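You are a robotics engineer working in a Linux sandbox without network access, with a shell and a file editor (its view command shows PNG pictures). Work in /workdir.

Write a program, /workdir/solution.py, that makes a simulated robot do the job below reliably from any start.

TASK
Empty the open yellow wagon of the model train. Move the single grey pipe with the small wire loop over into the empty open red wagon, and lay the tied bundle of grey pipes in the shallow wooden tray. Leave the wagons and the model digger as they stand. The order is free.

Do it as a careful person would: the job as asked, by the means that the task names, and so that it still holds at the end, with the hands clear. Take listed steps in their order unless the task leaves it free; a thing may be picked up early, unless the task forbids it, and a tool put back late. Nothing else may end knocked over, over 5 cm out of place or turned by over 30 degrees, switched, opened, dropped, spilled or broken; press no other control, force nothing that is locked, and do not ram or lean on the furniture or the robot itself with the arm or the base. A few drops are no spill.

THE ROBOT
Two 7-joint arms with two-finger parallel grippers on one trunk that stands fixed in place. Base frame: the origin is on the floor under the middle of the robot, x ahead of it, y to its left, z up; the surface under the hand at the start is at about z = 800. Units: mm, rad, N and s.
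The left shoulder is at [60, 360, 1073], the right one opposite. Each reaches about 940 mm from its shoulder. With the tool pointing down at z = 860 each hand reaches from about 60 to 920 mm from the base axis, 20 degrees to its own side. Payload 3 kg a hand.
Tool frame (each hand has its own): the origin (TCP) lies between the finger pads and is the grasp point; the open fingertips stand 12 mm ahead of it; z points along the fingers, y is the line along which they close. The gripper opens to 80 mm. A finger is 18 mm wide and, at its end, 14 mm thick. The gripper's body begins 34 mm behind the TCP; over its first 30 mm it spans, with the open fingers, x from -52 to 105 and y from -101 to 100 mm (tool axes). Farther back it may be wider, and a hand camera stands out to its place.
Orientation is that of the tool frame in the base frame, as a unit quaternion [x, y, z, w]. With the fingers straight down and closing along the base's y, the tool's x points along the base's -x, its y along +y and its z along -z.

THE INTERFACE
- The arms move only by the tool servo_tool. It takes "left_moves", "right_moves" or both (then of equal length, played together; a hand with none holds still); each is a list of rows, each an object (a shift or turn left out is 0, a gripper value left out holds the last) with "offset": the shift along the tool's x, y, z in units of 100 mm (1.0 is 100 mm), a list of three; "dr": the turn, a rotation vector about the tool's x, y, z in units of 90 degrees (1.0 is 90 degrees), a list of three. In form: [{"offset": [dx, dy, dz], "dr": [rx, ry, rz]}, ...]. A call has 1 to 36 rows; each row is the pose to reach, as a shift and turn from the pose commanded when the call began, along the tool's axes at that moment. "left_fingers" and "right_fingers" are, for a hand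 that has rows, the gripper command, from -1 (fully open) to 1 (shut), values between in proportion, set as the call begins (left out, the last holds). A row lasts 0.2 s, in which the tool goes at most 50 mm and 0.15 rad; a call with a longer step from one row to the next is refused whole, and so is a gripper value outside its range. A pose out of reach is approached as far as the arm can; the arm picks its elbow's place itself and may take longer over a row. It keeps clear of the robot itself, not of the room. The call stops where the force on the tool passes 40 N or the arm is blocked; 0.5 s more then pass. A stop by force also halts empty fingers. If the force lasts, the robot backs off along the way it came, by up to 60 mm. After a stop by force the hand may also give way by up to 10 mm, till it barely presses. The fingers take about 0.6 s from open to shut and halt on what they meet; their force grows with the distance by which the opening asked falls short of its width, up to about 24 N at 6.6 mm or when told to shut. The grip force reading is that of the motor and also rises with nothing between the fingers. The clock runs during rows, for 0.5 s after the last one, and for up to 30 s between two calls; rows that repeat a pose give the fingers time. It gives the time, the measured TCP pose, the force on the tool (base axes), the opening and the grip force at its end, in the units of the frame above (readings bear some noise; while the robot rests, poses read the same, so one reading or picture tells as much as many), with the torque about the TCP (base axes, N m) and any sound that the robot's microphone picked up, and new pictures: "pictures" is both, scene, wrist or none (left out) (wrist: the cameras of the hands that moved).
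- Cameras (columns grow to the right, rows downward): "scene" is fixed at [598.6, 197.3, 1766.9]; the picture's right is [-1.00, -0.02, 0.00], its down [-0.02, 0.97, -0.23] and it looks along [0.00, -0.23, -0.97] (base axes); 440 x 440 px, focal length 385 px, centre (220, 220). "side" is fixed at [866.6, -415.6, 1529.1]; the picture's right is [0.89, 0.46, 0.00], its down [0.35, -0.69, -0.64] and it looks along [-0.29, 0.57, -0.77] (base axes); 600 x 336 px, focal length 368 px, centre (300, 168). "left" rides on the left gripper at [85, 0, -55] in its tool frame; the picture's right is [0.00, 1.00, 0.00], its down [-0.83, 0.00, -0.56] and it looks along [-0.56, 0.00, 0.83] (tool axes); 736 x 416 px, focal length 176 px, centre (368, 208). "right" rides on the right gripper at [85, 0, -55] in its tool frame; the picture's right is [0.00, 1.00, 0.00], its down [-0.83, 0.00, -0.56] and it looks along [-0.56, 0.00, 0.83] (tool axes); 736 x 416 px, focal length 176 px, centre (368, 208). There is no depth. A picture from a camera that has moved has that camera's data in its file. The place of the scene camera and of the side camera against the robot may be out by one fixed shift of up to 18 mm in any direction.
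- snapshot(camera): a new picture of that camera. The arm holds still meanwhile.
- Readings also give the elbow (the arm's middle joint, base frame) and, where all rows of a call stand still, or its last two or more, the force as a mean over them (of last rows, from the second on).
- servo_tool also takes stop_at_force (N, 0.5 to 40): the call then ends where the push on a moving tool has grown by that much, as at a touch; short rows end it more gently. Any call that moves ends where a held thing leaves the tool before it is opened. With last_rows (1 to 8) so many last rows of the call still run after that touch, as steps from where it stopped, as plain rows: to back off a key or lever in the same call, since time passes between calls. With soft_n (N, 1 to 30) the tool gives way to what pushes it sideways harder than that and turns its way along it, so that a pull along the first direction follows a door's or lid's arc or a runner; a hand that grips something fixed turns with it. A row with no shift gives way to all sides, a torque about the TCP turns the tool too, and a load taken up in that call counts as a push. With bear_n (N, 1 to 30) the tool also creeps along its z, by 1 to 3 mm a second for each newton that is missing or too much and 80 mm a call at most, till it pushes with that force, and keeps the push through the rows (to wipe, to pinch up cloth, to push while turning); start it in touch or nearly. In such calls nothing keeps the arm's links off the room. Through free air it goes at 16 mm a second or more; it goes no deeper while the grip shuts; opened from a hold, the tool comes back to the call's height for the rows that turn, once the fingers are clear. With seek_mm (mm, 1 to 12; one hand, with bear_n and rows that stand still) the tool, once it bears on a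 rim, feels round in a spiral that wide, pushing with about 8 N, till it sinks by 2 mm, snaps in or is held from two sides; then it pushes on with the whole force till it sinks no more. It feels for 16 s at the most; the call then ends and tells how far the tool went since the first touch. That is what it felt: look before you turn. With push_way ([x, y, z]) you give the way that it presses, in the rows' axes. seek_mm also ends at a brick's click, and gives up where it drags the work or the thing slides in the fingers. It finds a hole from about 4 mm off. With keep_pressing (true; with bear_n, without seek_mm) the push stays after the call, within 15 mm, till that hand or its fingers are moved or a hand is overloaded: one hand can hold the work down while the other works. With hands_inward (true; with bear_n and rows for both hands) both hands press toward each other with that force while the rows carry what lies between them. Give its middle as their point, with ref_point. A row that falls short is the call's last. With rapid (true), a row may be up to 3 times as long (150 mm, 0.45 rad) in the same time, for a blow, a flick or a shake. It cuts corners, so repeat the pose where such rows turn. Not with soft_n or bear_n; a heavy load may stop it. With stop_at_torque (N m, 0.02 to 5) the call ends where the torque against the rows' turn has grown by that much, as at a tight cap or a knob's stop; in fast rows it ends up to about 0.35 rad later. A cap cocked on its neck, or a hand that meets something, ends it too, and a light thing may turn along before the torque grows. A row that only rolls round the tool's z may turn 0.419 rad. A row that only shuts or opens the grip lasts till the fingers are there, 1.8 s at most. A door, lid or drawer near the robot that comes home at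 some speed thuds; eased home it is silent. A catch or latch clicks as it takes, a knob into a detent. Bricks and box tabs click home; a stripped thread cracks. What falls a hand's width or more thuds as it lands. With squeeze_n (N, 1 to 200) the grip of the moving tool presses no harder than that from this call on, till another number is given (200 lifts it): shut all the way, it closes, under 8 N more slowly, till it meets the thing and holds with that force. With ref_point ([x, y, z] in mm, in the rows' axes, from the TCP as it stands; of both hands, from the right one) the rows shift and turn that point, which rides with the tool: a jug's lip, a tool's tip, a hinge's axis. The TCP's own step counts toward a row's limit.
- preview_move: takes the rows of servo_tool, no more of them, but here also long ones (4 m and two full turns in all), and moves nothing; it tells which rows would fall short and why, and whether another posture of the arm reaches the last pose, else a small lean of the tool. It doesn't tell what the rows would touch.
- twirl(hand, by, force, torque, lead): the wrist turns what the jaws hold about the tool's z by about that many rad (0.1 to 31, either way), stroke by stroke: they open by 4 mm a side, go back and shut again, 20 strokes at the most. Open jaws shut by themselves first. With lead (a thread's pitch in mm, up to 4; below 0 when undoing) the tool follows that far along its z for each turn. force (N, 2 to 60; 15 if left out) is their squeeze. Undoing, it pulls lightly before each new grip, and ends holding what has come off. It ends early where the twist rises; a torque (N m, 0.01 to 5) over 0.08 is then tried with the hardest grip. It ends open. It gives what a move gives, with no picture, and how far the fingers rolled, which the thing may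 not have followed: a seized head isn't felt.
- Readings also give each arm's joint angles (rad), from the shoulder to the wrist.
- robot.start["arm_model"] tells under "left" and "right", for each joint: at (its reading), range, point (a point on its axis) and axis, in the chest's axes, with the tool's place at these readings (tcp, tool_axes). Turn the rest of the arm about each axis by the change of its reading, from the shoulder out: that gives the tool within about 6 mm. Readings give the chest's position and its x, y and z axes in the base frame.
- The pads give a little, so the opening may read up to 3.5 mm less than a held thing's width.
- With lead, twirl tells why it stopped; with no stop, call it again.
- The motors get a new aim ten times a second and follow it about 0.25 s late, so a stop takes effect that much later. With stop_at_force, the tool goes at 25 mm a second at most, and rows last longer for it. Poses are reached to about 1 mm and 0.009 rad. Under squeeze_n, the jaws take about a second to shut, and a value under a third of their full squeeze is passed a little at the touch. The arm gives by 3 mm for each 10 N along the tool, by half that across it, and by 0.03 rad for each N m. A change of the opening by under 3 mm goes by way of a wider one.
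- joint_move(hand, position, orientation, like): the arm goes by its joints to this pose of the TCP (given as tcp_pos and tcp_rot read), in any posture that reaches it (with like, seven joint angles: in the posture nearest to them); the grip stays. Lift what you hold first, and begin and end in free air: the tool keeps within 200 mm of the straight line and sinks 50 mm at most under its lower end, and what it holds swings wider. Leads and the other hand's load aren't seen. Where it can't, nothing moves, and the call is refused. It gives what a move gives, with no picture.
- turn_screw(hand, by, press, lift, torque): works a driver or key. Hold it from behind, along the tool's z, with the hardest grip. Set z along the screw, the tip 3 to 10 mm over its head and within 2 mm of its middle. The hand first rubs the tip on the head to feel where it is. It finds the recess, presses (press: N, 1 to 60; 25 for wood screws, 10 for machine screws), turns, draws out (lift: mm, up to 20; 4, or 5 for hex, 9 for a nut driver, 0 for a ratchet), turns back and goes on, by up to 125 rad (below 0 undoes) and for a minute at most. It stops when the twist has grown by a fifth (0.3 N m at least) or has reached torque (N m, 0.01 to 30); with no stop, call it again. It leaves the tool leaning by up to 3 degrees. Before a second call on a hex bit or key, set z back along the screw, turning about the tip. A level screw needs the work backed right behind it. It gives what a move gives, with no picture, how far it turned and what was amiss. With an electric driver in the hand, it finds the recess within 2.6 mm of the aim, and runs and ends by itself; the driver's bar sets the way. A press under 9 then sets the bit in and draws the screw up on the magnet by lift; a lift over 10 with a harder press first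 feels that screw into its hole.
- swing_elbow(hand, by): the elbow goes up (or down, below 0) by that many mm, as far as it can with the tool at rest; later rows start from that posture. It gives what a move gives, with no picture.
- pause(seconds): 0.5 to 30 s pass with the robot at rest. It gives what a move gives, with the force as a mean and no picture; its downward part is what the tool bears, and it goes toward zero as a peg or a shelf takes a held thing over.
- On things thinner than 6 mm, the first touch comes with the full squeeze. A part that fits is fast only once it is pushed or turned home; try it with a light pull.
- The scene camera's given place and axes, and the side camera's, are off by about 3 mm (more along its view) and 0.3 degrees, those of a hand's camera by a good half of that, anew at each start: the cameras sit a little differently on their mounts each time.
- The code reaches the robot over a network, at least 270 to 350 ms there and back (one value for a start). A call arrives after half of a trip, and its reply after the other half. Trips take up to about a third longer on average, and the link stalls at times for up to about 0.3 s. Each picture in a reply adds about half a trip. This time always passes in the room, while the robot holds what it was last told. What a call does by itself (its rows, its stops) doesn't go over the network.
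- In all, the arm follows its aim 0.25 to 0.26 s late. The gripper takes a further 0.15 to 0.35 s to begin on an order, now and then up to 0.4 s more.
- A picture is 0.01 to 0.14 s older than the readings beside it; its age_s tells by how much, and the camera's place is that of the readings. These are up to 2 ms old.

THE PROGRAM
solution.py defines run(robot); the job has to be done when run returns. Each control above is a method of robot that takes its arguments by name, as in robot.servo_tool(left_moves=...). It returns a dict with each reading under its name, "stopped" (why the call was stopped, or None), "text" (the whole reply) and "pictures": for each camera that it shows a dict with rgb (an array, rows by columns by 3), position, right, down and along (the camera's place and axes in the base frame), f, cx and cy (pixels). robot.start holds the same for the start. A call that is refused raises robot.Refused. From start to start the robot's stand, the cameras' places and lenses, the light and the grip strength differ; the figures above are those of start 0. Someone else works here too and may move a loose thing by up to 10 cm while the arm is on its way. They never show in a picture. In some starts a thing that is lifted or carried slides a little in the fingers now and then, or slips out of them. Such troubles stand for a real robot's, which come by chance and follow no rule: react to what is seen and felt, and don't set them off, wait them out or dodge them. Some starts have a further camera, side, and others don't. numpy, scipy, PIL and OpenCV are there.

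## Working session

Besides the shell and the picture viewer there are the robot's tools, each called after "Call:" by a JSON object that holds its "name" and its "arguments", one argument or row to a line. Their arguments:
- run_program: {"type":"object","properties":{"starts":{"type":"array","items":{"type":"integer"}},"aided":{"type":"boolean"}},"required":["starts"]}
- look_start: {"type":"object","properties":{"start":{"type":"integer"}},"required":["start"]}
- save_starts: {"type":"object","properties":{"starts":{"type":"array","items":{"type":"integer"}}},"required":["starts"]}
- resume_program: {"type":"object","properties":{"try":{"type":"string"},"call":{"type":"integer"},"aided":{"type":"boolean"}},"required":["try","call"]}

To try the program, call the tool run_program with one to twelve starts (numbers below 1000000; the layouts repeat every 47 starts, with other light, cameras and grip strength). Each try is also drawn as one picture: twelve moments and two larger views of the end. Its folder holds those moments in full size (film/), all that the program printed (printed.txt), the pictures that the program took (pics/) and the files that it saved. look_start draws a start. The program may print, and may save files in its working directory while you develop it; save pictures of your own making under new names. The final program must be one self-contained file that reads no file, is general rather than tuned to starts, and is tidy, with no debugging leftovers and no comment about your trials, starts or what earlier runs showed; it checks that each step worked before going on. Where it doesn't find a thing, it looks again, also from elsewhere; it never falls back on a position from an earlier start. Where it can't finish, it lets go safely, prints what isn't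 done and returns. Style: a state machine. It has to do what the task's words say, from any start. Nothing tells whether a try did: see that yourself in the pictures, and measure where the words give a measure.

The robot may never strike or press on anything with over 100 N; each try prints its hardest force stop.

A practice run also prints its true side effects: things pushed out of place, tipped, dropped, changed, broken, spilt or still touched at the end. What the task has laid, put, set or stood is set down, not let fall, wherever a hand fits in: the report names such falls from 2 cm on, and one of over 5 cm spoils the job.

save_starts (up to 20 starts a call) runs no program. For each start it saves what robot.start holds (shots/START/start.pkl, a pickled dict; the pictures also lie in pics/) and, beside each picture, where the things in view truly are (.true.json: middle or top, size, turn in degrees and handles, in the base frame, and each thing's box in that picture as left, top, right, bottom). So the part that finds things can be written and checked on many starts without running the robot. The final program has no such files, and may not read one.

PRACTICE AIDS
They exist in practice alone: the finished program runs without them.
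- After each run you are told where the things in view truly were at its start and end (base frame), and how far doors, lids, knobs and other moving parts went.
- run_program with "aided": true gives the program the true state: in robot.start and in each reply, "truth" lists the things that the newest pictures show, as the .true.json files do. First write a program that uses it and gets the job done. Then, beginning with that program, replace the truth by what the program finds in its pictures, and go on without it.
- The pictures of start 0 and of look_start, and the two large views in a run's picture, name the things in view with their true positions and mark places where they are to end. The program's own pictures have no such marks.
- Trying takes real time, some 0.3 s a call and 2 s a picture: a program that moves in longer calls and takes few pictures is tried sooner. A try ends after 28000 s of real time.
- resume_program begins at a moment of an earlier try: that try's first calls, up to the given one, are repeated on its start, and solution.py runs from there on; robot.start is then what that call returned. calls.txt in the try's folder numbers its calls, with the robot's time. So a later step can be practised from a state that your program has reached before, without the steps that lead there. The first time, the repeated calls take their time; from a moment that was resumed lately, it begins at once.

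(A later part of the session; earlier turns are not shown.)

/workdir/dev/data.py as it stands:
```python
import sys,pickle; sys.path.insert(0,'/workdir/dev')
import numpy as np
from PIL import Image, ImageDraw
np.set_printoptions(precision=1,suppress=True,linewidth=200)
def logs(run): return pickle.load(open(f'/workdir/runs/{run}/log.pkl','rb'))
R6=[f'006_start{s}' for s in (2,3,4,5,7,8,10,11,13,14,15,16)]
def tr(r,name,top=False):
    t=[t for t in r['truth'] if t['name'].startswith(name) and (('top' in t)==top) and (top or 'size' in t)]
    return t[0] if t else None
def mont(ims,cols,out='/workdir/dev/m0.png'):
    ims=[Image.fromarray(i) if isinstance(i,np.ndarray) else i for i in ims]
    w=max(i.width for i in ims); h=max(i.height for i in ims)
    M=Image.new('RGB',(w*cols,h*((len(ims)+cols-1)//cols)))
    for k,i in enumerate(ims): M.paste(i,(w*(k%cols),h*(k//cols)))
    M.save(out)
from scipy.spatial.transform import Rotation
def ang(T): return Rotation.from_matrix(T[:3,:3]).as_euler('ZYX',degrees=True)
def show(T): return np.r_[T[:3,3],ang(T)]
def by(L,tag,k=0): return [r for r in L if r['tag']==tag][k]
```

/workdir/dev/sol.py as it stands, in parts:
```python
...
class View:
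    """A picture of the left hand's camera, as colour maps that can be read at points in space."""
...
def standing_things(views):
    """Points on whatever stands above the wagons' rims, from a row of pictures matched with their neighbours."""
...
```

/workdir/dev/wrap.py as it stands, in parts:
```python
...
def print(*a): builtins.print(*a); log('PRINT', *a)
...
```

Call:
{"name": "run_program", "arguments": {
  "starts": [2],
  "aided": true
}}

```text
start 2: the program ran to its end; ended at 355 s after 146 calls; force stops 0; side effects: goods van tipped; goods van roof was pushed out of place; goods van was pushed out of place; digger stick was changed; goods van door was changed; goods van roof came off; picture: runs/013_start2/film.png
truly, at the start (base frame, mm): pipe with the small wire loop middle [663.0, 245.0, 871.0], turned -90.0 degrees; red wagon bed top [644.0, -76.0, 852.0], turned -90.0 degrees; tied bundle of pipes middle [627.0, 233.0, 872.0], turned -90.0 degrees; pipe tray top [400.0, -100.0, 803.0], turned -90.0 degrees; servo push rod middle [700.0, -82.0, 1043.0], turned to 0.0 degrees (shut 0.0, open 80.0); servo horn middle [721.0, -86.0, 1061.0], turned to -0.0 degrees (shut 0.0, open 80.0); digger stick middle [721.0, -73.0, 1053.0], turned to -0.0 degrees (shut 0.0, open 28.0); bucket rocker middle [682.0, -63.0, 1019.0], turned to -0.0 degrees (shut 0.0, open 80.0); bucket link middle [670.0, -60.0, 1012.0], turned to 0.0 degrees (shut 0.0, open 80.0); digger coupler middle [677.0, -61.0, 996.0], turned to -0.0 degrees (shut 0.0, open 22.0); lifting hook middle [658.0, -57.0, 983.0], turned to -0.0 degrees (shut 0.0, open 70.0); brown digger bucket middle [681.0, -63.0, 969.0], turned -117.0 degrees; digger boom middle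 [767.0, -84.0, 991.0], turned to 20.0 degrees (shut 0.0, open 24.0); red wagon coupling loop middle [644.0, -221.0, 833.0], turned to -0.0 degrees (shut 0.0, open 50.0); red wagon first wheelset middle [644.0, -191.0, 823.0], turned to 0.0 degrees (shut 0.0, open 360.0); red wagon second wheelset middle [644.0, -138.0, 823.0], turned to 0.0 degrees (shut 0.0, open 360.0)
truly, at the end (base frame, mm): pipe with the small wire loop middle [642.0, -66.0, 869.0], turned -90.0 degrees; red wagon bed top [644.0, -77.0, 852.0], turned -90.0 degrees; tied bundle of pipes middle [393.0, -101.0, 824.0], turned -90.0 degrees; pipe tray top [400.0, -100.0, 803.0], turned -90.0 degrees; yellow wagon middle [644.0, 228.0, 840.0], turned -90.0 degrees; yellow wagon first wheelset middle [644.0, 112.0, 823.0], turned to 0.3 degrees (shut 0.0, open 360.0); red wagon fourth wheelset middle [644.0, 38.0, 823.0], turned to 1.4 degrees (shut 0.0, open 360.0); green locomotive middle [644.0, -619.0, 871.0], turned -90.0 degrees; bucket link middle [753.0, -55.0, 997.0], turned to 0.4 degrees (shut 0.0, open 80.0); green locomotive first wheelset middle [644.0, -578.0, 823.0], turned to -0.0 degrees (shut 0.0, open 360.0); bucket rocker middle [762.0, -59.0, 1007.0], turned to -0.9 degrees (shut 0.0, open 80.0); pipe tray middle [400.0, -100.0, 810.0], turned -90.0 degrees; yellow wagon fourth wheelset middle [644.0, 341.0, 823.0], turned to 0.3 degrees (shut 0.0, open 360.0); model yard hut middle [741.0, 264.0, 875.0], turned -90.0 degrees; red wagon middle [644.0, -75.0, 840.0], turned -90.0 degrees; digger coupler middle [763.0, -59.0, 984.0], turned to -1.5 degrees (shut 0.0, open 22.0)
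truly, parts that move: servo push rod turns from 0 (shut) to 80 (open) degrees: 0 at the start, 0 to 1 on the way, 1 at the end; servo horn turns from 0 (shut) to 80 (open) degrees: -0 at the start, -1.1 to -0 on the way, -1.1 at the end; digger stick turns from 0 (shut) to 28 (open) degrees: -0 at the start, -18 to -0 on the way, -18 at the end; bucket rocker turns from 0 (shut) to 80 (open) degrees: -0 at the start, -0.9 to -0 on the way, -0.9 at the end; bucket link turns from 0 (shut) to 80 (open) degrees: 0 at the start, 0 to 0.4 on the way, 0.4 at the end; digger coupler turns from 0 (shut) to 22 (open) degrees: -0 at the start, -1.5 to -0 on the way, -1.5 at the end; lifting hook turns from 0 (shut) to 70 (open) degrees: -0 at the start, -0 to -0 on the way, -0 at the end; digger boom turns from 0 (shut) to 24 (open) degrees: 20 at the start, 20 to 24 on the way, 24 at the end
No room for the hand at the looped pipe.
Trouble: the left hand did not get where it was sent.
Trouble: the left hand did not get where it was sent.
Trouble: the left hand did not get where it was sent.
Trouble: the left hand did not get where it was sent.
Trouble: the left hand did not get where it was sent.
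Trouble: the left hand did not get where it was sent.
Trouble: the left hand did not get where it was sent.
Trouble: the left hand did not get where it was sent.
Trouble: the left hand did not get where it was sent.
Trouble: the left hand did not get where it was sent.
Not done: the looped pipe is not known to lie in the red wagon.
Not done: the tied bundle is not known to lie in the wooden tray.
```

```bash
cd /workdir/runs/013_start2 && cut -c1-200 out.txt | tr -s ' ' | head -230
```

```text
PARK 
 1 move t3.5 [ 328.6 682.9 1029.6 180. 0. 180. ] o80.1 g0.0 F[0.4, 0.0, 0.3] 
 TRUTH pipe with the small wire loop [663.0, 245.0, 871.0] -90.0 0
 TRUTH tied bundle of pipes [627.0, 233.0, 872.0] -90.0 0
 TRUTH brown log [774.0, -453.0, 856.0] -87.0 0
SURVEY 
 2 move t7.7 [ 447.8 150. 1099.6 -180. 0. 179.9] o80.1 g0.0 F[-0.5, 0.5, 0.4] 
 TRUTH yellow wagon [644.0, 228.0, 840.0] -90.0 0
 3 look t8.7 [ 447.9 150.2 1099.7 180. 0. 180. ] o80.1 g0.0 F[-0.1, -0.6, 0.0] 
 find_box ('yellow', array([642.7, 222.7, -89.8]), [0.54, 0.26, 0.26, 0.18])
 find_box ('red', array([641.8, -76.2, -90.3]), [0.67, 0.29, 0.12, 0.11])
 find_box ('wood', array([401.7, -97.8, -90.3]), [0.74, 0.74, 0.73, 0.73])
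 KNOWN yel[642.7 222.7 -89.8] red[641.8 -76.2 -90.3] woo[401.7 -97.8 -90.3]
SCAN 
 4 move t13.3 [ 450.7 -76.7 1061.7 179.9 25.1 -179.9] o80.1 g0.0 F[-0.5, -0.6, -0.7] 
 TRUTH pipe tray [400.0, -100.0, 810.0] -90.0 0
 TRUTH red wagon [644.0, -75.0, 840.0] -90.0 0
 5 look t14.3 [ 451. -76.9 1061.9 -180. 25.1 -179.9] o80.1 g0.0 F[0.5, 0.5, 0.7] 
 6 move t16.1 [ 454.7 -25. 1060.4 179.8 25. 179.8] o80.1 g0.1 F[-0.2, 0.1, -0.4] 
 7 look t17.1 [ 454.5 -25.3 1060.4 179.7 25. 179.8] o80.1 g0.2 F[0.6, -0.2, -0.1] 
 8 move t19.0 [ 453.2 24.2 1058.5 179.7 24.8 -180. ] o80.1 g0.0 F[-0.4, -0.7, -0.4] 
 9 look t20.0 [ 453.2 24.3 1058.5 179.7 24.8 -180. ] o80.1 g0.0 F[-0.4, -0.8, 0.3] 
 10 move t21.8 [ 452. 73.7 1060.2 -179.9 25. -180. ] o80.1 g0.1 F[0.3, -0.1, 0.4] 
 11 look t22.8 [ 452. 73.5 1060.3 -179.9 25. -180. ] o80.1 g0.0 F[-0.1, 0.4, 0.3] 
 12 move t24.5 [ 451.1 122.8 1060.1 179.6 25. -179.9] o80.1 g0.1 F[-0.5, 0.4, 0.2] 
 13 look t25.5 [ 451.1 122.5 1060.2 179.6 25. -179.9] o80.1 g0.2 F[0.3, -0.1, 0.2] 
 14 move t27.2 [ 452.4 174.4 1060.1 -180. 25. -179.9] o80.1 g0.0 F[0.2, -0.4, 0.1] 
 15 look t28.2 [ 452.5 174.6 1060. 180. 25. 180. ] o80.1 g0.0 F[-1.0, 0.9, -0.5] 
 16 move t29.9 [ 450.7 222.8 1059. -180. 25. -179.9] o80.1 g0.0 F[-0.2, 0.0, -0.5] 
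 17 look t30.9 [ 450.7 222.7 1059. 180. 25. 180. ] o80.1 g0.0 F[0.0, -0.3, 0.3] 
 CLOUD 4846
CHOOSE 
 18 move t43.8 [397.1 -96.4 937.9 89.7 -0.1 179.8] o80.1 g0.1 F[0.2, 0.0, 1.2] 
 19 look t44.8 [397.4 -96.7 938.1 89.8 -0. 179.7] o80.1 g0.0 F[-0.2, -0.1, 0.3] 
 20 move t46.4 [ 363.8 -96.9 936.3 89.7 -0.3 -180. ] o80.1 g0.1 F[-0.5, -0.9, -0.3] 
 21 look t47.4 [ 364. -96.9 936.4 89.7 -0.2 -179.9] o80.1 g0.1 F[0.2, -0.1, 0.7] 
 find_box ('wood', array([400.4, -99.4, -90. ]), [0.77, 0.77])
 KNOWN yel[642.7 222.7 -89.8] red[641.8 -76.2 -90.3] woo[400.5 -99.5 -90. ]
LOCATE tied bundle
 22 move t52.2 [605.2 221.6 985.7 90. 0.3 180. ] o80.1 g0.0 F[0.3, 0.6, -0.5] 
 23 look t53.2 [605. 221.4 985.8 90. 0.3 180. ] o80.1 g0.0 F[-0.1, 0.4, -0.5] 
 24 move t55.3 [ 680.8 224.2 987. 90.4 -0.2 -179.9] o80.1 g0.0 F[0.3, 0.0, -0.4] 
 25 look t56.4 [ 680.6 224.3 987. 90.4 -0.2 -179.9] o80.1 g0.1 F[0.2, 0.7, 0.0] 
 find_box ('yellow', array([642.8, 224.7, -90.1]), [0.42, 0.22])
 find_load [(np.float64(1.31), array([627.1, 233.2, 882.1, -90.1, -1.4, -1.5])), np.float64(1.31), np.float64(1.31), np.float64(1.31), np.float64(0.77), np.float64(0.77)]
 KNOWN yel[642.8 224.7 -90. ] red[641.8 -76.2 -90.3] woo[400.5 -99.5 -90. ] tie[627.1 233.2 882. -90.1 -1.2 0. ]
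APPROACH tied bundle
 26 move t63.8 [628.5 232.9 934. 89.7 1.4 179.8] o35.9 g0.1 F[-0.4, -0.4, -0.3] 
 27 look t64.8 [628.6 232.8 933.9 89.7 1.4 179.9] o35.9 g0.0 F[0.0, -0.6, 0.5] 
 GRASP [ 0. 0. 6. 0. 0. 180.] spot [0. 8.] way [627.1 234.3 933. ] [627.1 233.7 904.6] [627.1 233.3 888. ]
GRIP tied bundle
 28 moveG t67.3 [ 626.1 233.8 905.3 90. 1.1 -179.9] o35.9 g0.0 F[-0.1, 0.2, 0.2] 
 29 moveG t69.0 [ 628.2 233.5 888. 90. 1.1 -179.9] o35.9 g0.0 F[0.2, 0.5, 0.2] 
 30 move t71.2 [ 628.1 233.4 888.2 90. 1.1 -179.9] o20.0 g28.4 F[-0.2, -0.5, 0.7] 
CARRY tied bundle
 31 move t73.3 [ 627.1 233.5 922. 90. 1.1 -179.9] o20.0 g28.0 F[-0.3, 0.4, -1.1] 
 TRUTH pipe with the small wire loop [674.0, 245.0, 869.0] -90.0 36
 TRUTH tied bundle of pipes [627.0, 234.0, 906.0] -90.0 0
 32 look t74.4 [ 627.1 233.5 921.9 90. 1.1 -179.9] o20.0 g28.1 F[0.0, 1.0, -1.2] 
CARRY tied bundle
 33 move t76.1 [591.8 213.4 918.8 90. 0. 179.8] o20.0 g27.7 F[-0.6, 0.3, -0.3] 
 TRUTH tied bundle of pipes [592.0, 214.0, 902.0] -90.0 1
 34 look t77.1 [591.8 213.5 918.7 90. 0. 179.8] o20.0 g27.7 F[-0.3, 0.3, 0.1] 
CARRY tied bundle
 35 move t78.9 [ 537.1 182. 918.8 89.5 0.1 -179.9] o20.0 g27.6 F[-0.7, -0.2, -1.3] 
 TRUTH tied bundle of pipes [537.0, 182.0, 902.0] -90.0 1
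 36 look t79.9 [ 537.4 181.9 918.9 89.6 0.1 -179.9] o20.0 g28.3 F[0.2, 0.0, -0.2] 
CARRY tied bundle
 37 move t81.9 [ 482.4 151.5 875.4 90.1 0.1 -179.9] o20.0 g27.8 F[0.4, 0.4, -0.4] 
 TRUTH tied bundle of pipes [483.0, 151.0, 859.0] -90.0 1
 38 look t82.9 [ 482.5 151.7 875.3 90.1 0.1 -179.9] o20.0 g28.2 F[-0.2, 0.6, -0.5] 
CARRY tied bundle
 39 move t84.8 [429.4 122.5 877.2 90.2 -0.1 179.8] o20.0 g27.9 F[0.7, -0.1, -1.5] 
 TRUTH tied bundle of pipes [430.0, 123.0, 861.0] -90.0 1
 40 look t85.8 [429.7 122.5 877.2 90.2 -0.1 179.6] o20.0 g27.7 F[0.1, -0.4, -1.2] 
CARRY tied bundle
 41 move t87.6 [ 376. 90.3 879.2 90.2 0.1 -179.9] o20.0 g28.3 F[0.5, 0.5, -0.1] 
 TRUTH tied bundle of pipes [376.0, 91.0, 863.0] -90.0 1
 42 look t88.6 [ 376.1 90.6 879.2 90.2 0.1 -179.9] o20.0 g27.8 F[0.2, 0.7, -0.7] 
CARRY tied bundle
 43 move t90.3 [319.5 61.9 876.2 89.7 0.1 179.9] o20.0 g27.9 F[0.0, 0.6, -1.0] 
 TRUTH tied bundle of pipes [320.0, 62.0, 860.0] -90.0 1
 44 look t91.3 [319.7 61.9 876.2 89.7 0.1 179.9] o20.0 g28.5 F[0.7, 0.1, -0.2] 
CARRY tied bundle
 45 move t93.1 [ 324.3 13. 876. 90.2 -0.3 -179.7] o20.0 g28.8 F[0.4, 0.6, -0.4] 
 TRUTH tied bundle of pipes [324.0, 13.0, 859.0] -90.0 1
 46 look t94.1 [ 324.2 13.1 876.1 90.2 -0.3 -179.7] o20.0 g28.0 F[0.1, 0.6, -0.9] 
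CARRY tied bundle
 47 move t95.9 [ 360.3 -42.6 875. 90.2 0.1 -179.9] o20.0 g28.6 F[0.0, -0.3, -0.4] 
 TRUTH tied bundle of pipes [360.0, -42.0, 859.0] -90.0 1
 48 look t96.9 [ 360.2 -42.6 875.1 90.2 0.1 -179.9] o20.0 g27.9 F[0.0, 0.2, -0.7] 
CARRY tied bundle
 49 move t98.7 [ 392. -100. 876.2 89.7 -0. 179.7] o20.0 g27.5 F[-1.4, -0.4, -0.3] 
 TRUTH tied bundle of pipes [392.0, -100.0, 860.0] -90.0 1
 50 look t99.7 [ 391.8 -100. 876.3 89.7 -0. 179.7] o20.0 g27.7 F[0.7, 0.0, -0.6] 
 find_box ('wood', array([398.9, -96.7, -90.4]), [0.34, 0.33])
LOWER tied bundle
 51 moveG t102.2 [ 392.1 -100. 853.6 90.2 0.1 -179.9] o20.0 g27.8 F[-0.2, -0.7, -0.8] 
 TRUTH tied bundle of pipes [392.0, -100.0, 837.0] -90.0 1
 52 moveG t104.5 [ 392.8 -100.6 840.7 90.2 0.3 -180. ] o20.0 g28.2 F[-0.7, -0.5, 0.5] stopped in row 8 (left hand): the force on the tool changed by as much as was asked; the commanded pose now
 TRUTH tied bundle of pipes [393.0, -101.0, 824.0] -90.0 0
 53 move t106.7 [ 392.7 -100.6 840.7 90.2 0.3 -180. ] o29.8 g0.1 F[-0.2, 0.2, -0.5] 
 54 move t108.8 [ 392. -98.9 895.2 90.2 0.3 -180. ] o29.8 g0.1 F[-0.3, 0.5, 0.7] 
 KNOWN yel[642.8 224.7 -90. ] red[641.8 -76.2 -90.3] woo[400.5 -99.5 -90. ] tie[ 392.8 -100.6 834.7 90.2 0.3 0. ]
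CHOOSE tied bundle
 KNOWN yel[642.8 224.7 -90. ] red[641.8 -76.2 -90.3] woo[400.5 -99.5 -90. ] tie[ 392.8 -100.6 834.7 90.2 0.3 0. ]
LOCATE tied bundle
 55 move t110.9 [ 353.8 -101.8 970.2 90.2 -0.3 -179.8] o80.0 g0.1 F[0.5, -1.2, -0.6] 
 56 look t111.9 [ 354.2 -101.7 970. 90.2 -0.3 -179.8] o80.0 g0.1 F[-0.2, 0.6, 0.6] 
 57 move t114.0 [ 432.7 -101.1 969.1 90. 0.2 180. ] o80.0 g0.1 F[0.3, -0.9, -0.5] 
 58 look t115.0 [ 432.3 -101.1 969.2 90. 0.2 179.9] o80.0 g0.1 F[0.0, -0.1, 0.2] 
 find_box ('wood', array([ 401.1, -101.4, -90. ]), [0.68, 0.68])
 find_load [(np.float64(1.11), array([ 392.6, -101.3, 834.5, -90.2, -1.1, 0.9])), np.float64(1.11), np.float64(1.11), np.float64(1.05), np.float64(0.95), np.float64(0.69)]
 KNOWN yel[642.8 224.7 -90. ] red[641.8 -76.2 -90.3] woo[ 401. -101.4 -90. ] tie[ 392.6 -101.3 833. -90.2 -1.2 0. ]
CHOOSE tied bundle
 59 move t122.8 [542.8 -75.4 987.9 89.6 -0.1 179.8] o80.0 g0.0 F[-0.9, 0.4, -0.2] 
 60 look t123.8 [542.5 -75.5 988. 89.5 -0. 179.8] o80.0 g0.0 F[0.1, 1.0, -1.3] 
 61 move t127.7 [ 680.7 13.7 986.7 90. 0. -179.8] o80.0 g0.1 F[-0.5, -0.4, -0.1] 
 62 look t128.7 [ 680.6 13.7 986.8 90. 0. -180. ] o80.0 g0.0 F[0.4, 0.1, -0.6] 
 find_box ('red', array([644.5, -77.6, -90.1]), [0.67, 0.67])
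 KNOWN yel[642.8 224.7 -90. ] red[644.5 -77.6 -90.1] woo[ 401. -101.4 -90. ] tie[ 392.6 -101.3 833. -90.2 -1.2 0. ]
LOCATE looped pipe
 63 move t132.7 [ 680. 224.4 985.1 90. 0. -180. ] o80.0 g0.0 F[0.5, 0.3, -0.2] 
 64 look t133.7 [ 680.1 224.5 985.2 90. 0. -180. ] o80.0 g0.0 F[0.5, 0.2, -0.2] 
 65 move t135.9 [605.2 224.6 988.5 90.1 0. 179.8] o80.0 g0.0 F[1.3, -0.3, -0.5] 
 66 look t136.9 [ 605.5 224.6 988.3 90. 0. -180. ] o80.0 g0.1 F[0.5, 0.7, -0.1] 
 find_box ('yellow', array([645.8, 224.8, -89.9]), [0.56, 0.27])
 find_load [(np.float64(1.09), array([669. , 243.5, 860.4, -90.5, -1.4, 0. ])), np.float64(1.09), np.float64(1.09), np.float64(1.04), np.float64(1.04), np.float64(1.04)]
 KNOWN yel[645.7 224.8 -89.9] red[644.5 -77.6 -90.1] woo[ 401. -101.4 -90. ] tie[ 392.6 -101.3 833. -90.2 -1.2 0. ] loo[669. 243.5 862.5 -90.5 -0.6 0. ]
APPROACH looped pipe
 67 move t150.5 [ 669.8 323. 914.5 89.5 14.6 -179.7] o30.7 g0.0 F[-0.6, 0.3, -0.1] 
 68 look t151.5 [ 669.6 322.7 914.5 89.5 14.5 -179.8] o30.7 g0.1 F[0.1, 0.8, -0.5] 
 GRASP [ 78. 0. 6. 0. 14. 180.] spot [11. 8.] way [669.6 322. 912.7] [669.6 321.7 886.1] [669.6 321.6 878.1] [649.6 321.8 878.1] [653.6 321.7 867.7]
GRIP looped pipe
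 69 moveG t154.0 [ 670. 322. 885.2 89.5 14.6 -179.7] o30.7 g0.0 F[-0.8, 0.9, -0.1] 
 70 moveG t155.3 [670.2 322.1 878.5 89.4 14.4 179.7] o30.7 g0.1 F[0.4, -0.4, 0.3] 
 71 moveG t157.2 [ 649.3 320.9 877.1 89.4 14.5 -180. ] o30.7 g0.0 F[0.0, -0.2, 0.4] 
 TRUTH pipe with the small wire loop [667.0, 244.0, 869.0] -86.0 36
 72 moveG t158.6 [ 654. 321.4 869. 89.4 14.5 -180. ] o30.7 g0.0 F[0.1, 0.6, -0.6] 
 73 move t161.0 [ 653.9 321.5 868.9 89.4 14.5 -180. ] o19.8 g28.4 F[0.1, 0.5, 0.6] 
 TRUTH pipe with the small wire loop [658.0, 243.0, 869.0] -91.0 37
CARRY looped pipe
 74 move t163.2 [ 653.8 322.4 901.3 89.4 14.5 -180. ] o19.8 g28.0 F[0.0, -0.3, -0.1] 
 TRUTH pipe with the small wire loop [658.0, 244.0, 902.0] -91.0 37
 75 look t164.2 [ 653.7 322.5 901.2 89.4 14.5 -180. ] o19.8 g28.2 F[-0.4, 0.0, -0.1] 
 sag 0.75
CARRY looped pipe
 76 move t166.1 [650. 280.6 903. 90. 19.3 179.7] o19.8 g27.9 F[0.0, -0.1, 0.3] 
 TRUTH pipe with the small wire loop [655.0, 203.0, 910.0] -91.0 37
 77 look t167.1 [650. 280.8 903. 90. 19.3 179.7] o19.8 g27.7 F[0.3, -0.6, 0.0] 
 sag 0.75
CARRY looped pipe
 78 move t168.9 [ 643.1 221.2 902. 89.6 19.5 -179.7] o19.8 g27.5 F[0.2, -0.7, -1.4] 
 TRUTH pipe with the small wire loop [647.0, 144.0, 909.0] -91.0 37
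 79 look t169.9 [ 643. 221.6 901.9 89.5 19.4 -179.7] o19.8 g28.0 F[-0.7, 0.4, 0.3] 
 sag 0.75
CARRY looped pipe
 80 move t171.7 [637.5 161. 903.2 89.9 19.1 179.9] o19.8 g27.7 F[0.2, -0.5, 0.0] 
 TRUTH pipe with the small wire loop [642.0, 83.0, 910.0] -91.0 37
 81 look t172.7 [637.7 161.3 903.4 89.9 19.2 179.8] o19.8 g27.8 F[0.3, -0.2, 0.0] 
 TRUTH pipe with the small wire loop [643.0, 84.0, 911.0] -91.0 37
 sag 1.0
CARRY looped pipe
 82 move t174.5 [ 637.1 98. 900.9 89.9 17.7 -179.8] o19.8 g28.5 F[-0.9, 0.1, -1.4] 
 TRUTH pipe with the small wire loop [642.0, 20.0, 906.0] -90.0 37
 83 look t175.5 [ 637.1 98.1 901. 89.9 17.7 -179.8] o19.8 g28.0 F[1.1, 0.7, -0.3] 
 sag 1.0
CARRY looped pipe
 84 move t177.3 [635.1 32.9 901.7 90. 15.3 180. ] o19.8 g28.6 F[-0.3, -0.4, -0.5] 
 TRUTH pipe with the small wire loop [640.0, -45.0, 903.0] -90.0 37
 85 look t178.3 [635.1 33.1 901.6 90. 15.3 180. ] o19.8 g28.1 F[1.6, 0.0, 0.0] 
 sag 1.0
CARRY looped pipe
 86 move t179.8 [ 637. 11. 901.3 89.9 15.1 -179.9] o19.8 g27.9 F[-0.4, -0.4, 0.0] 
 TRUTH pipe with the small wire loop [642.0, -67.0, 903.0] -90.0 37
 87 look t180.8 [ 637.1 11.2 901.4 89.9 15.1 -179.9] o19.8 g27.9 F[-0.7, 0.1, -0.5] 
 sag 1.0
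 find_box ('red', array([643.9, -77.6, -90.7]), [0.32, 0.23])
LOWER looped pipe
 88 moveG t183.0 [ 636.2 11.7 882.5 89.9 13.9 -179.9] o19.8 g27.6 F[0.0, -0.4, 0.0] 
 TRUTH pipe with the small wire loop [641.0, -66.0, 882.0] -90.0 37
 89 moveG t185.4 [636.7 12.3 868.5 90. 14.1 180. ] o19.8 g27.8 F[-0.3, 0.1, 0.3] stopped in row 8 (left hand): the force on the tool changed by as much as was asked; the commanded pose now li
 TRUTH pipe with the small wire loop [642.0, -66.0, 869.0] -90.0 37
 90 move t187.4 [636.7 12.2 868.5 90. 14.1 180. ] o29.8 g0.0 F[-0.5, 0.1, -0.3] 
 91 move t189.4 [636.4 25.8 921.1 90. 14.1 180. ] o29.8 g0.1 F[0.5, 0.6, -0.4] 
 KNOWN yel[645.7 224.8 -89.9] red[644.5 -77.6 -90.1] woo[ 401. -101.4 -90. ] tie[ 392.6 -101.3 833. -90.2 -1.2 0. ] loo[636.7 -65.7 862.7 90. 0.1 0. ]
CHOOSE looped pipe
 KNOWN yel[645.7 224.8 -89.9] red[644.5 -77.6 -90.1] woo[ 401. -101.4 -90. ] tie[ 392.6 -101.3 833. -90.2 -1.2 0. ] loo[636.7 -65.7 862.7 90. 0.1 0. ]
LOCATE looped pipe
 92 move t193.1 [554.4 -66.2 999. 89.8 -0.1 179.8] o79.6 g0.2 F[-0.5, -0.6, 0.2] 
 93 look t194.1 [554.3 -66.1 999. 89.8 -0.1 179.8] o79.6 g0.0 F[-0.3, 0.0, -0.5] 
 94 move t196.6 [ 554.9 -65.2 997.7 90.2 0.1 -179.9] o79.6 g0.0 F[0.4, -0.5, -0.7] 
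 95 look t197.6 [ 554.9 -65.2 997.7 90.2 0.1 -179.9] o79.6 g0.0 F[0.4, -0.3, -0.6] 
 find_box ('red', array([643.8, -77.7, -89.9]), [0.78, 0.4])
 find_load [(np.float64(0.97), array([ 661.8, -128.5, 804. , -89.8, 0.9, 0. ])), np.float64(0.96), np.float64(0.96), np.float64(0.93), np.float64(0.92), np.float64(0.91)]
 KNOWN yel[645.7 224.8 -89.9] red[643.9 -77.8 -89.9] woo[ 401. -101.4 -90. ] tie[ 392.6 -101.3 833. -90.2 -1.2 0. ] loo[ 661.8 -128.5 806.2 -89.8 0.9 0. ]
LOCATE looped pipe
 96 move t206.6 [ 516.6 -131.3 941.2 90.2 -0. -179.8] o79.6 g0.2 F[0.5, -0.3, 0.3] 
 97 look t207.6 [ 516.6 -131.3 941.6 90.2 0.1 -179.9] o79.6 g0.0 F[-0.6, 0.2, 0.3] 
 98 move t214.3 [ 788.7 24. 939.8 90.2 -0. -179.8] o79.6 g0.0 F[-0.9, 0.0, -0.1] 
 99 look t215.3 [ 788.9 24.3 940.2 90.2 0.1 -179.9] o79.6 g0.0 F[0.0, -0.1, -0.5] 
 find_box ('red', array([645.8, -76.3, -93.5]), [0.41, 0.21])
 find_load [(np.float64(0.8), array([ 692.2, -123.6, 802.8, -90.2, 0. , 0. ])), np.float64(0.8), np.float64(0.72), np.float64(0.7), np.float64(0.59), np.float64(0.55)]
 KNOWN yel[645.7 224.8 -89.9] red[645.7 -76.3 -93.5] woo[ 401. -101.4 -90. ] tie[ 392.6 -101.3 833. -90.2 -1.2 0. ] loo[ 692.2 -123.6 804.9 -90.2 0. 0. ]
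APPROACH looped pipe
PRINT No room for the hand at the looped pipe.
SCAN looped pipe
 100 move t249.9 [ 443. -76.8 1058.7 -179.9 25.1 179.6] o79.6 g0.0 F[-0.5, 0.3, 0.2] 
 101 look t250.9 [ 443.2 -76.8 1058.6 -180. 25.1 179.7] o79.6 g0.1 F[-0.4, 0.0, 0.5] 
 102 move t252.9 [ 439.9 -26.3 1059.5 -179.8 25.2 -179.9] o79.6 g0.1 F[-0.6, -0.9, -0.5] 
 103 look t253.9 [ 439.9 -26.2 1059.6 -179.8 25.2 -179.9] o79.6 g0.1 F[-0.1, -0.4, -0.2] 
 104 move t255.7 [ 442.3 24.7 1060. 179.7 25.2 -179.8] o79.6 g0.0 F[1.1, 0.0, -0.1] 
 105 look t256.8 [ 442.2 24.5 1060. 179.7 25.2 -180. ] o79.6 g0.1 F[0.2, -0.1, 0.8] 
 106 move t258.7 [ 439.4 73.4 1058.6 -179.8 24.7 -179.8] o79.6 g0.0 F[-0.7, -0.1, -0.4] 
 107 look t259.7 [ 439.6 73.3 1058.5 -179.8 24.7 -179.8] o79.6 g0.0 F[0.7, -1.2, -0.2] 
 108 move t261.7 [ 442.2 124.7 1061.5 -179.8 25.2 -179.9] o79.6 g0.1 F[0.2, 0.0, 0.6] 
 109 look t262.7 [ 442.2 124.5 1061.4 -179.8 25.1 -179.9] o79.6 g0.1 F[0.8, 0.2, -0.3] 
 110 move t264.4 [ 440.7 174.8 1061.6 179.8 25.1 179.9] o79.6 g0.1 F[0.2, 0.4, -1.0] 
 111 look t265.4 [ 440.7 174.9 1061.4 179.8 25.1 179.9] o79.6 g0.1 F[0.4, -0.2, -0.7] 
 112 move t267.2 [ 439.5 226.1 1058.6 -179.9 25.1 179.9] o79.6 g0.0 F[0.4, -0.3, 0.3] 
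 113 look t268.2 [ 439.5 225.9 1058.5 -179.9 25.1 179.9] o79.6 g0.0 F[-0.3, 0.8, 0.1] 
 CLOUD 3578
CHOOSE looped pipe
 KNOWN yel[645.7 224.8 -89.9] red[645.7 -76.3 -93.5] woo[ 401. -101.4 -90. ] tie[ 392.6 -101.3 833. -90.2 -1.2 0. ] loo[ 692.2 -123.6 804.9 -90.2 0. 0. ]
LOCATE looped pipe
 114 move t279.9 [ 519.2 -124.8 941.9 90. 0.1 -179.8] o79.6 g0.0 F[0.1, -0.6, 0.3] 
 115 look t281.0 [ 519.1 -125. 942.4 90. 0.1 -179.8] o79.6 g0.0 F[0.4, 0.6, 0.3] 
 116 move t286.0 [751.9 -35.2 988.2 89.7 0. 180. ] o79.6 g0.0 F[0.1, -0.7, 0.6] 
 TRUTH brown digger bucket [773.0, -64.0, 959.0] -128.0 176
 TRUTH model digger [848.0, -122.0, 861.0] -99.0 0
```

View /workdir/runs/013_start2/film.png

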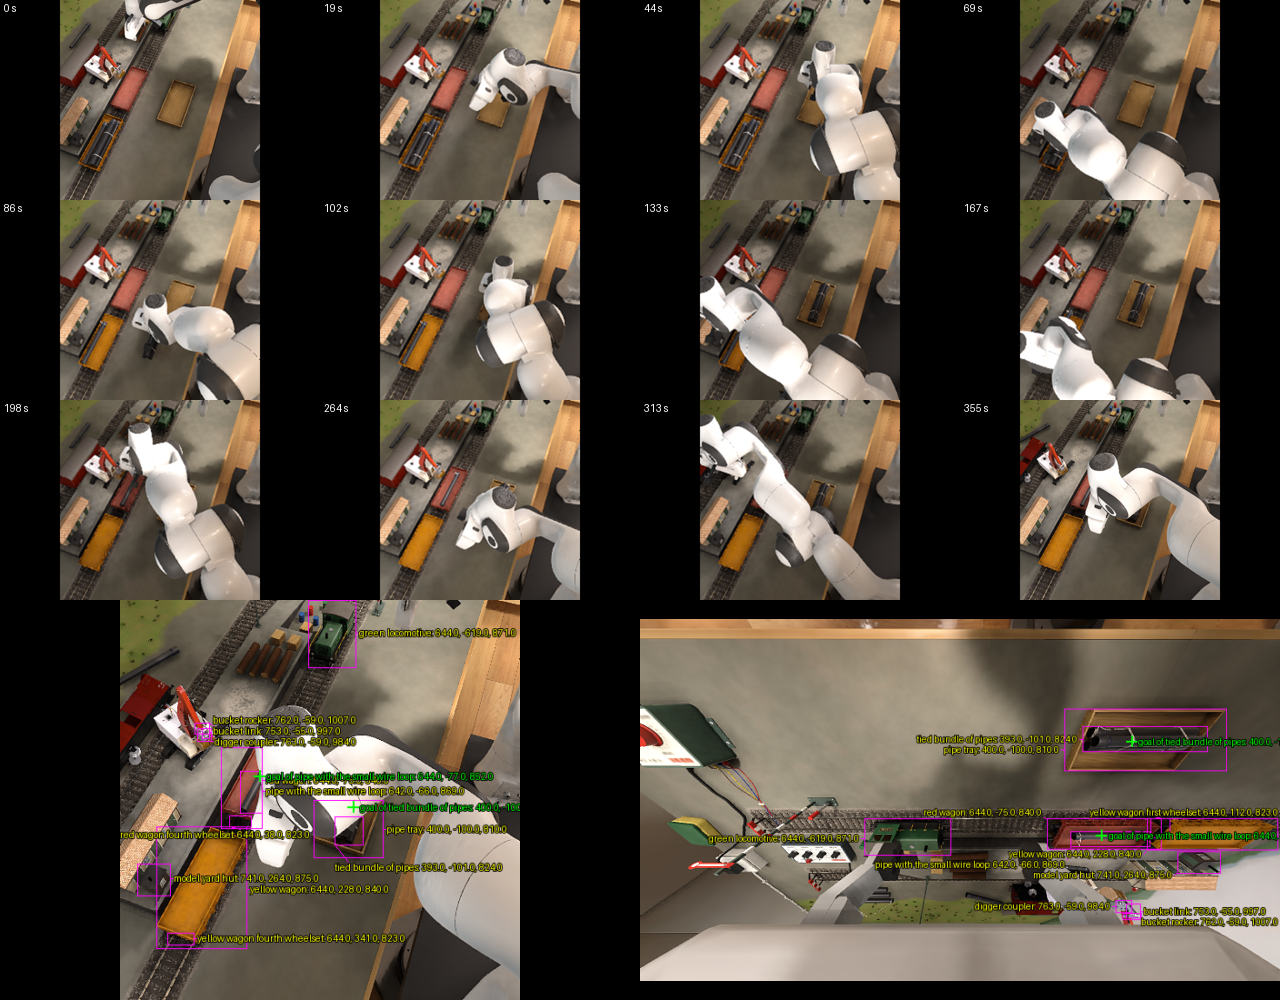

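```bash
cd /workdir/runs/013_start2 && cut -c1-170 out.txt | tr -s ' ' | sed -n '231,262p'; grep -m1 -A0 "stopped in" calls.txt | cut -c1-600; cd /workdir/dev; cat > t14.py <<'EOF'
from data import *
from sol import *
run=sys.argv[1]
L=logs(run); cal=View(L[0]).calibration; V=[View(r,cal) for r in L if r['tag']=='scan'][:7]
c=standing_things(V); print(len(c)); print(L[5]['text'][:1500])
im=np.zeros((800,1100,3),np.uint8)
for p in c[np.argsort(c[:,2])]:
    col=cv2.applyColorMap(np.uint8([[np.clip((p[2]-860)/240*255,0,255)]]),cv2.COLORMAP_JET)[0,0][::-1].tolist()
    cv2.circle(im,(int(550-p[1]),int(1100-p[0])),2,col,-1)
for x in range(400,1100,100): cv2.putText(im,str(x),(2,1100-x),0,.4,(255,255,255))
for y in range(-500,600,100): cv2.putText(im,str(y),(550-y,790),0,.4,(255,255,255))
mont([im],1)
EOF
python t14.py 013_start2
```

```text
PRINT Trouble: the left hand did not get where it was sent.
RECOVER looped pipe
 117 move t288.6 [751.6 -35.6 988.6 89.7 0. 180. ] o29.9 g0.1 F[-0.7, 0.2, -0.2] 
 118 move t289.6 [751.4 -34.9 993.4 89.7 -0. 179.8] o29.9 g0.1 F[0.3, 0.5, 0.2] 
CHOOSE looped pipe
 KNOWN yel[645.7 224.8 -89.9] red[645.7 -76.3 -93.5] woo[ 401. -101.4 -90. ] tie[ 392.6 -101.3 833. -90.2 -1.2 0. ] loo[ 692.2 -123.6 804.9 -90.2 0. 
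LOCATE looped pipe
 119 move t293.3 [ 778.8 36.8 1031.3 89.7 -0.1 179.9] o79.7 g0.0 F[0.4, -0.4, -1.3] 
PRINT Trouble: the left hand did not get where it was sent.
RECOVER looped pipe
 120 move t295.7 [ 778.7 37.2 1031.4 89.7 -0.1 179.9] o29.8 g0.1 F[0.3, 0.0, -0.1] 
 121 move t296.9 [ 778.1 37.5 1037.1 89.7 -0. 179.8] o29.8 g0.1 F[1.1, -0.5, 0.5] 
CHOOSE looped pipe
 KNOWN yel[645.7 224.8 -89.9] red[645.7 -76.3 -93.5] woo[ 401. -101.4 -90. ] tie[ 392.6 -101.3 833. -90.2 -1.2 0. ] loo[ 692.2 -123.6 804.9 -90.2 0. 
LOCATE looped pipe
 122 move t300.0 [ 778.4 37.5 1036.5 89.7 -0. 179.8] o79.9 g0.1 F[0.2, -1.1, -0.2] 
PRINT Trouble: the left hand did not get where it was sent.
RECOVER looped pipe
 123 move t302.6 [ 778.3 37.5 1036.5 89.7 -0. 179.8] o29.9 g0.0 F[-0.6, 0.7, 0.0] 
 124 move t303.8 [ 776.6 38.2 1046.7 89.6 -0. 179.7] o29.9 g0.1 F[-0.3, -0.5, -0.6] 
CHOOSE looped pipe
 KNOWN yel[645.7 224.8 -89.9] red[645.7 -76.3 -93.5] woo[ 401. -101.4 -90. ] tie[ 392.6 -101.3 833. -90.2 -1.2 0. ] loo[ 692.2 -123.6 804.9 -90.2 0. 
LOCATE looped pipe
 125 move t306.5 [ 776.3 38.2 1045.7 89.6 -0. 179.8] o79.6 g0.1 F[0.4, 0.0, -1.0] 
PRINT Trouble: the left hand did not get where it was sent.
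RECOVER looped pipe
 126 move t308.9 [ 776.3 38.2 1045.6 89.6 -0. 179.8] o29.7 g0.1 F[-0.4, 0.0, 0.6] 
 127 move t309.9 [ 775.1 37.6 1049.4 89.6 -0. 179.7] o29.7 g0.0 F[0.1, -0.2, 0.0] 
CHOOSE looped pipe
 KNOWN yel[645.7 224.8 -89.9] red[645.7 -76.3 -93.5] woo[ 401. -101.4 -90. ] tie[ 392.6 -101.3 833. -90.2 -1.2 0. ] loo[ 692.2 -123.6 804.9 -90.2 0. 
LOCATE looped pipe
 128 move t312.9 [ 775.3 37.8 1048.5 89.6 -0. 179.8] o80.0 g0.1 F[0.0, 0.3, -0.9] 
3150
time: 25.5
left_tcp_pos: [451.1, 122.5, 1060.2]
left_tcp_rot: [0.004, 0.976, -0.002, 0.216]
left_ft_force: [0.3, -0.1, 0.2]
left_mean force: [-0.15, -0.01, 0.38]
left_ft_torque: [0.0, -0.03, -0.03]
left_opening: 80.1
left_finger_force: 0.2
left_joint angles: [-0.356, -0.684, 0.977, 2.628, 0.56, 0.614, 0.187]
left_elbow: [-71.7, 240.2, 1347.3]
right_tcp_pos: [401.5, -479.0, 1100.9]
right_tcp_rot: [0.0, 1.0, 0.0, 0.0]
right_ft_force: [0.2, 0.7, 0.0]
right_mean force: [0.14, 0.08, -0.5]
right_ft_torque: [-0.01, -0.01, -0.03]
right_opening: 80.1
right_finger_force: 0.0
right_joint angles: [-0.051, -0.628, -0.25, 2.571, -0.157, 1.189, -0.195]
right_elbow: [-61.0, -373.2, 1377.3]
left joints allow a turn about the tool's z of: [4.538, -2.269]
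chest position: [0.1, 0.0, 1072.9]
chest axes: [[1.0, 0.0, 0.0], [0.0, 1.0, 0.0], [0.0, 0.0, 1.0]]
```

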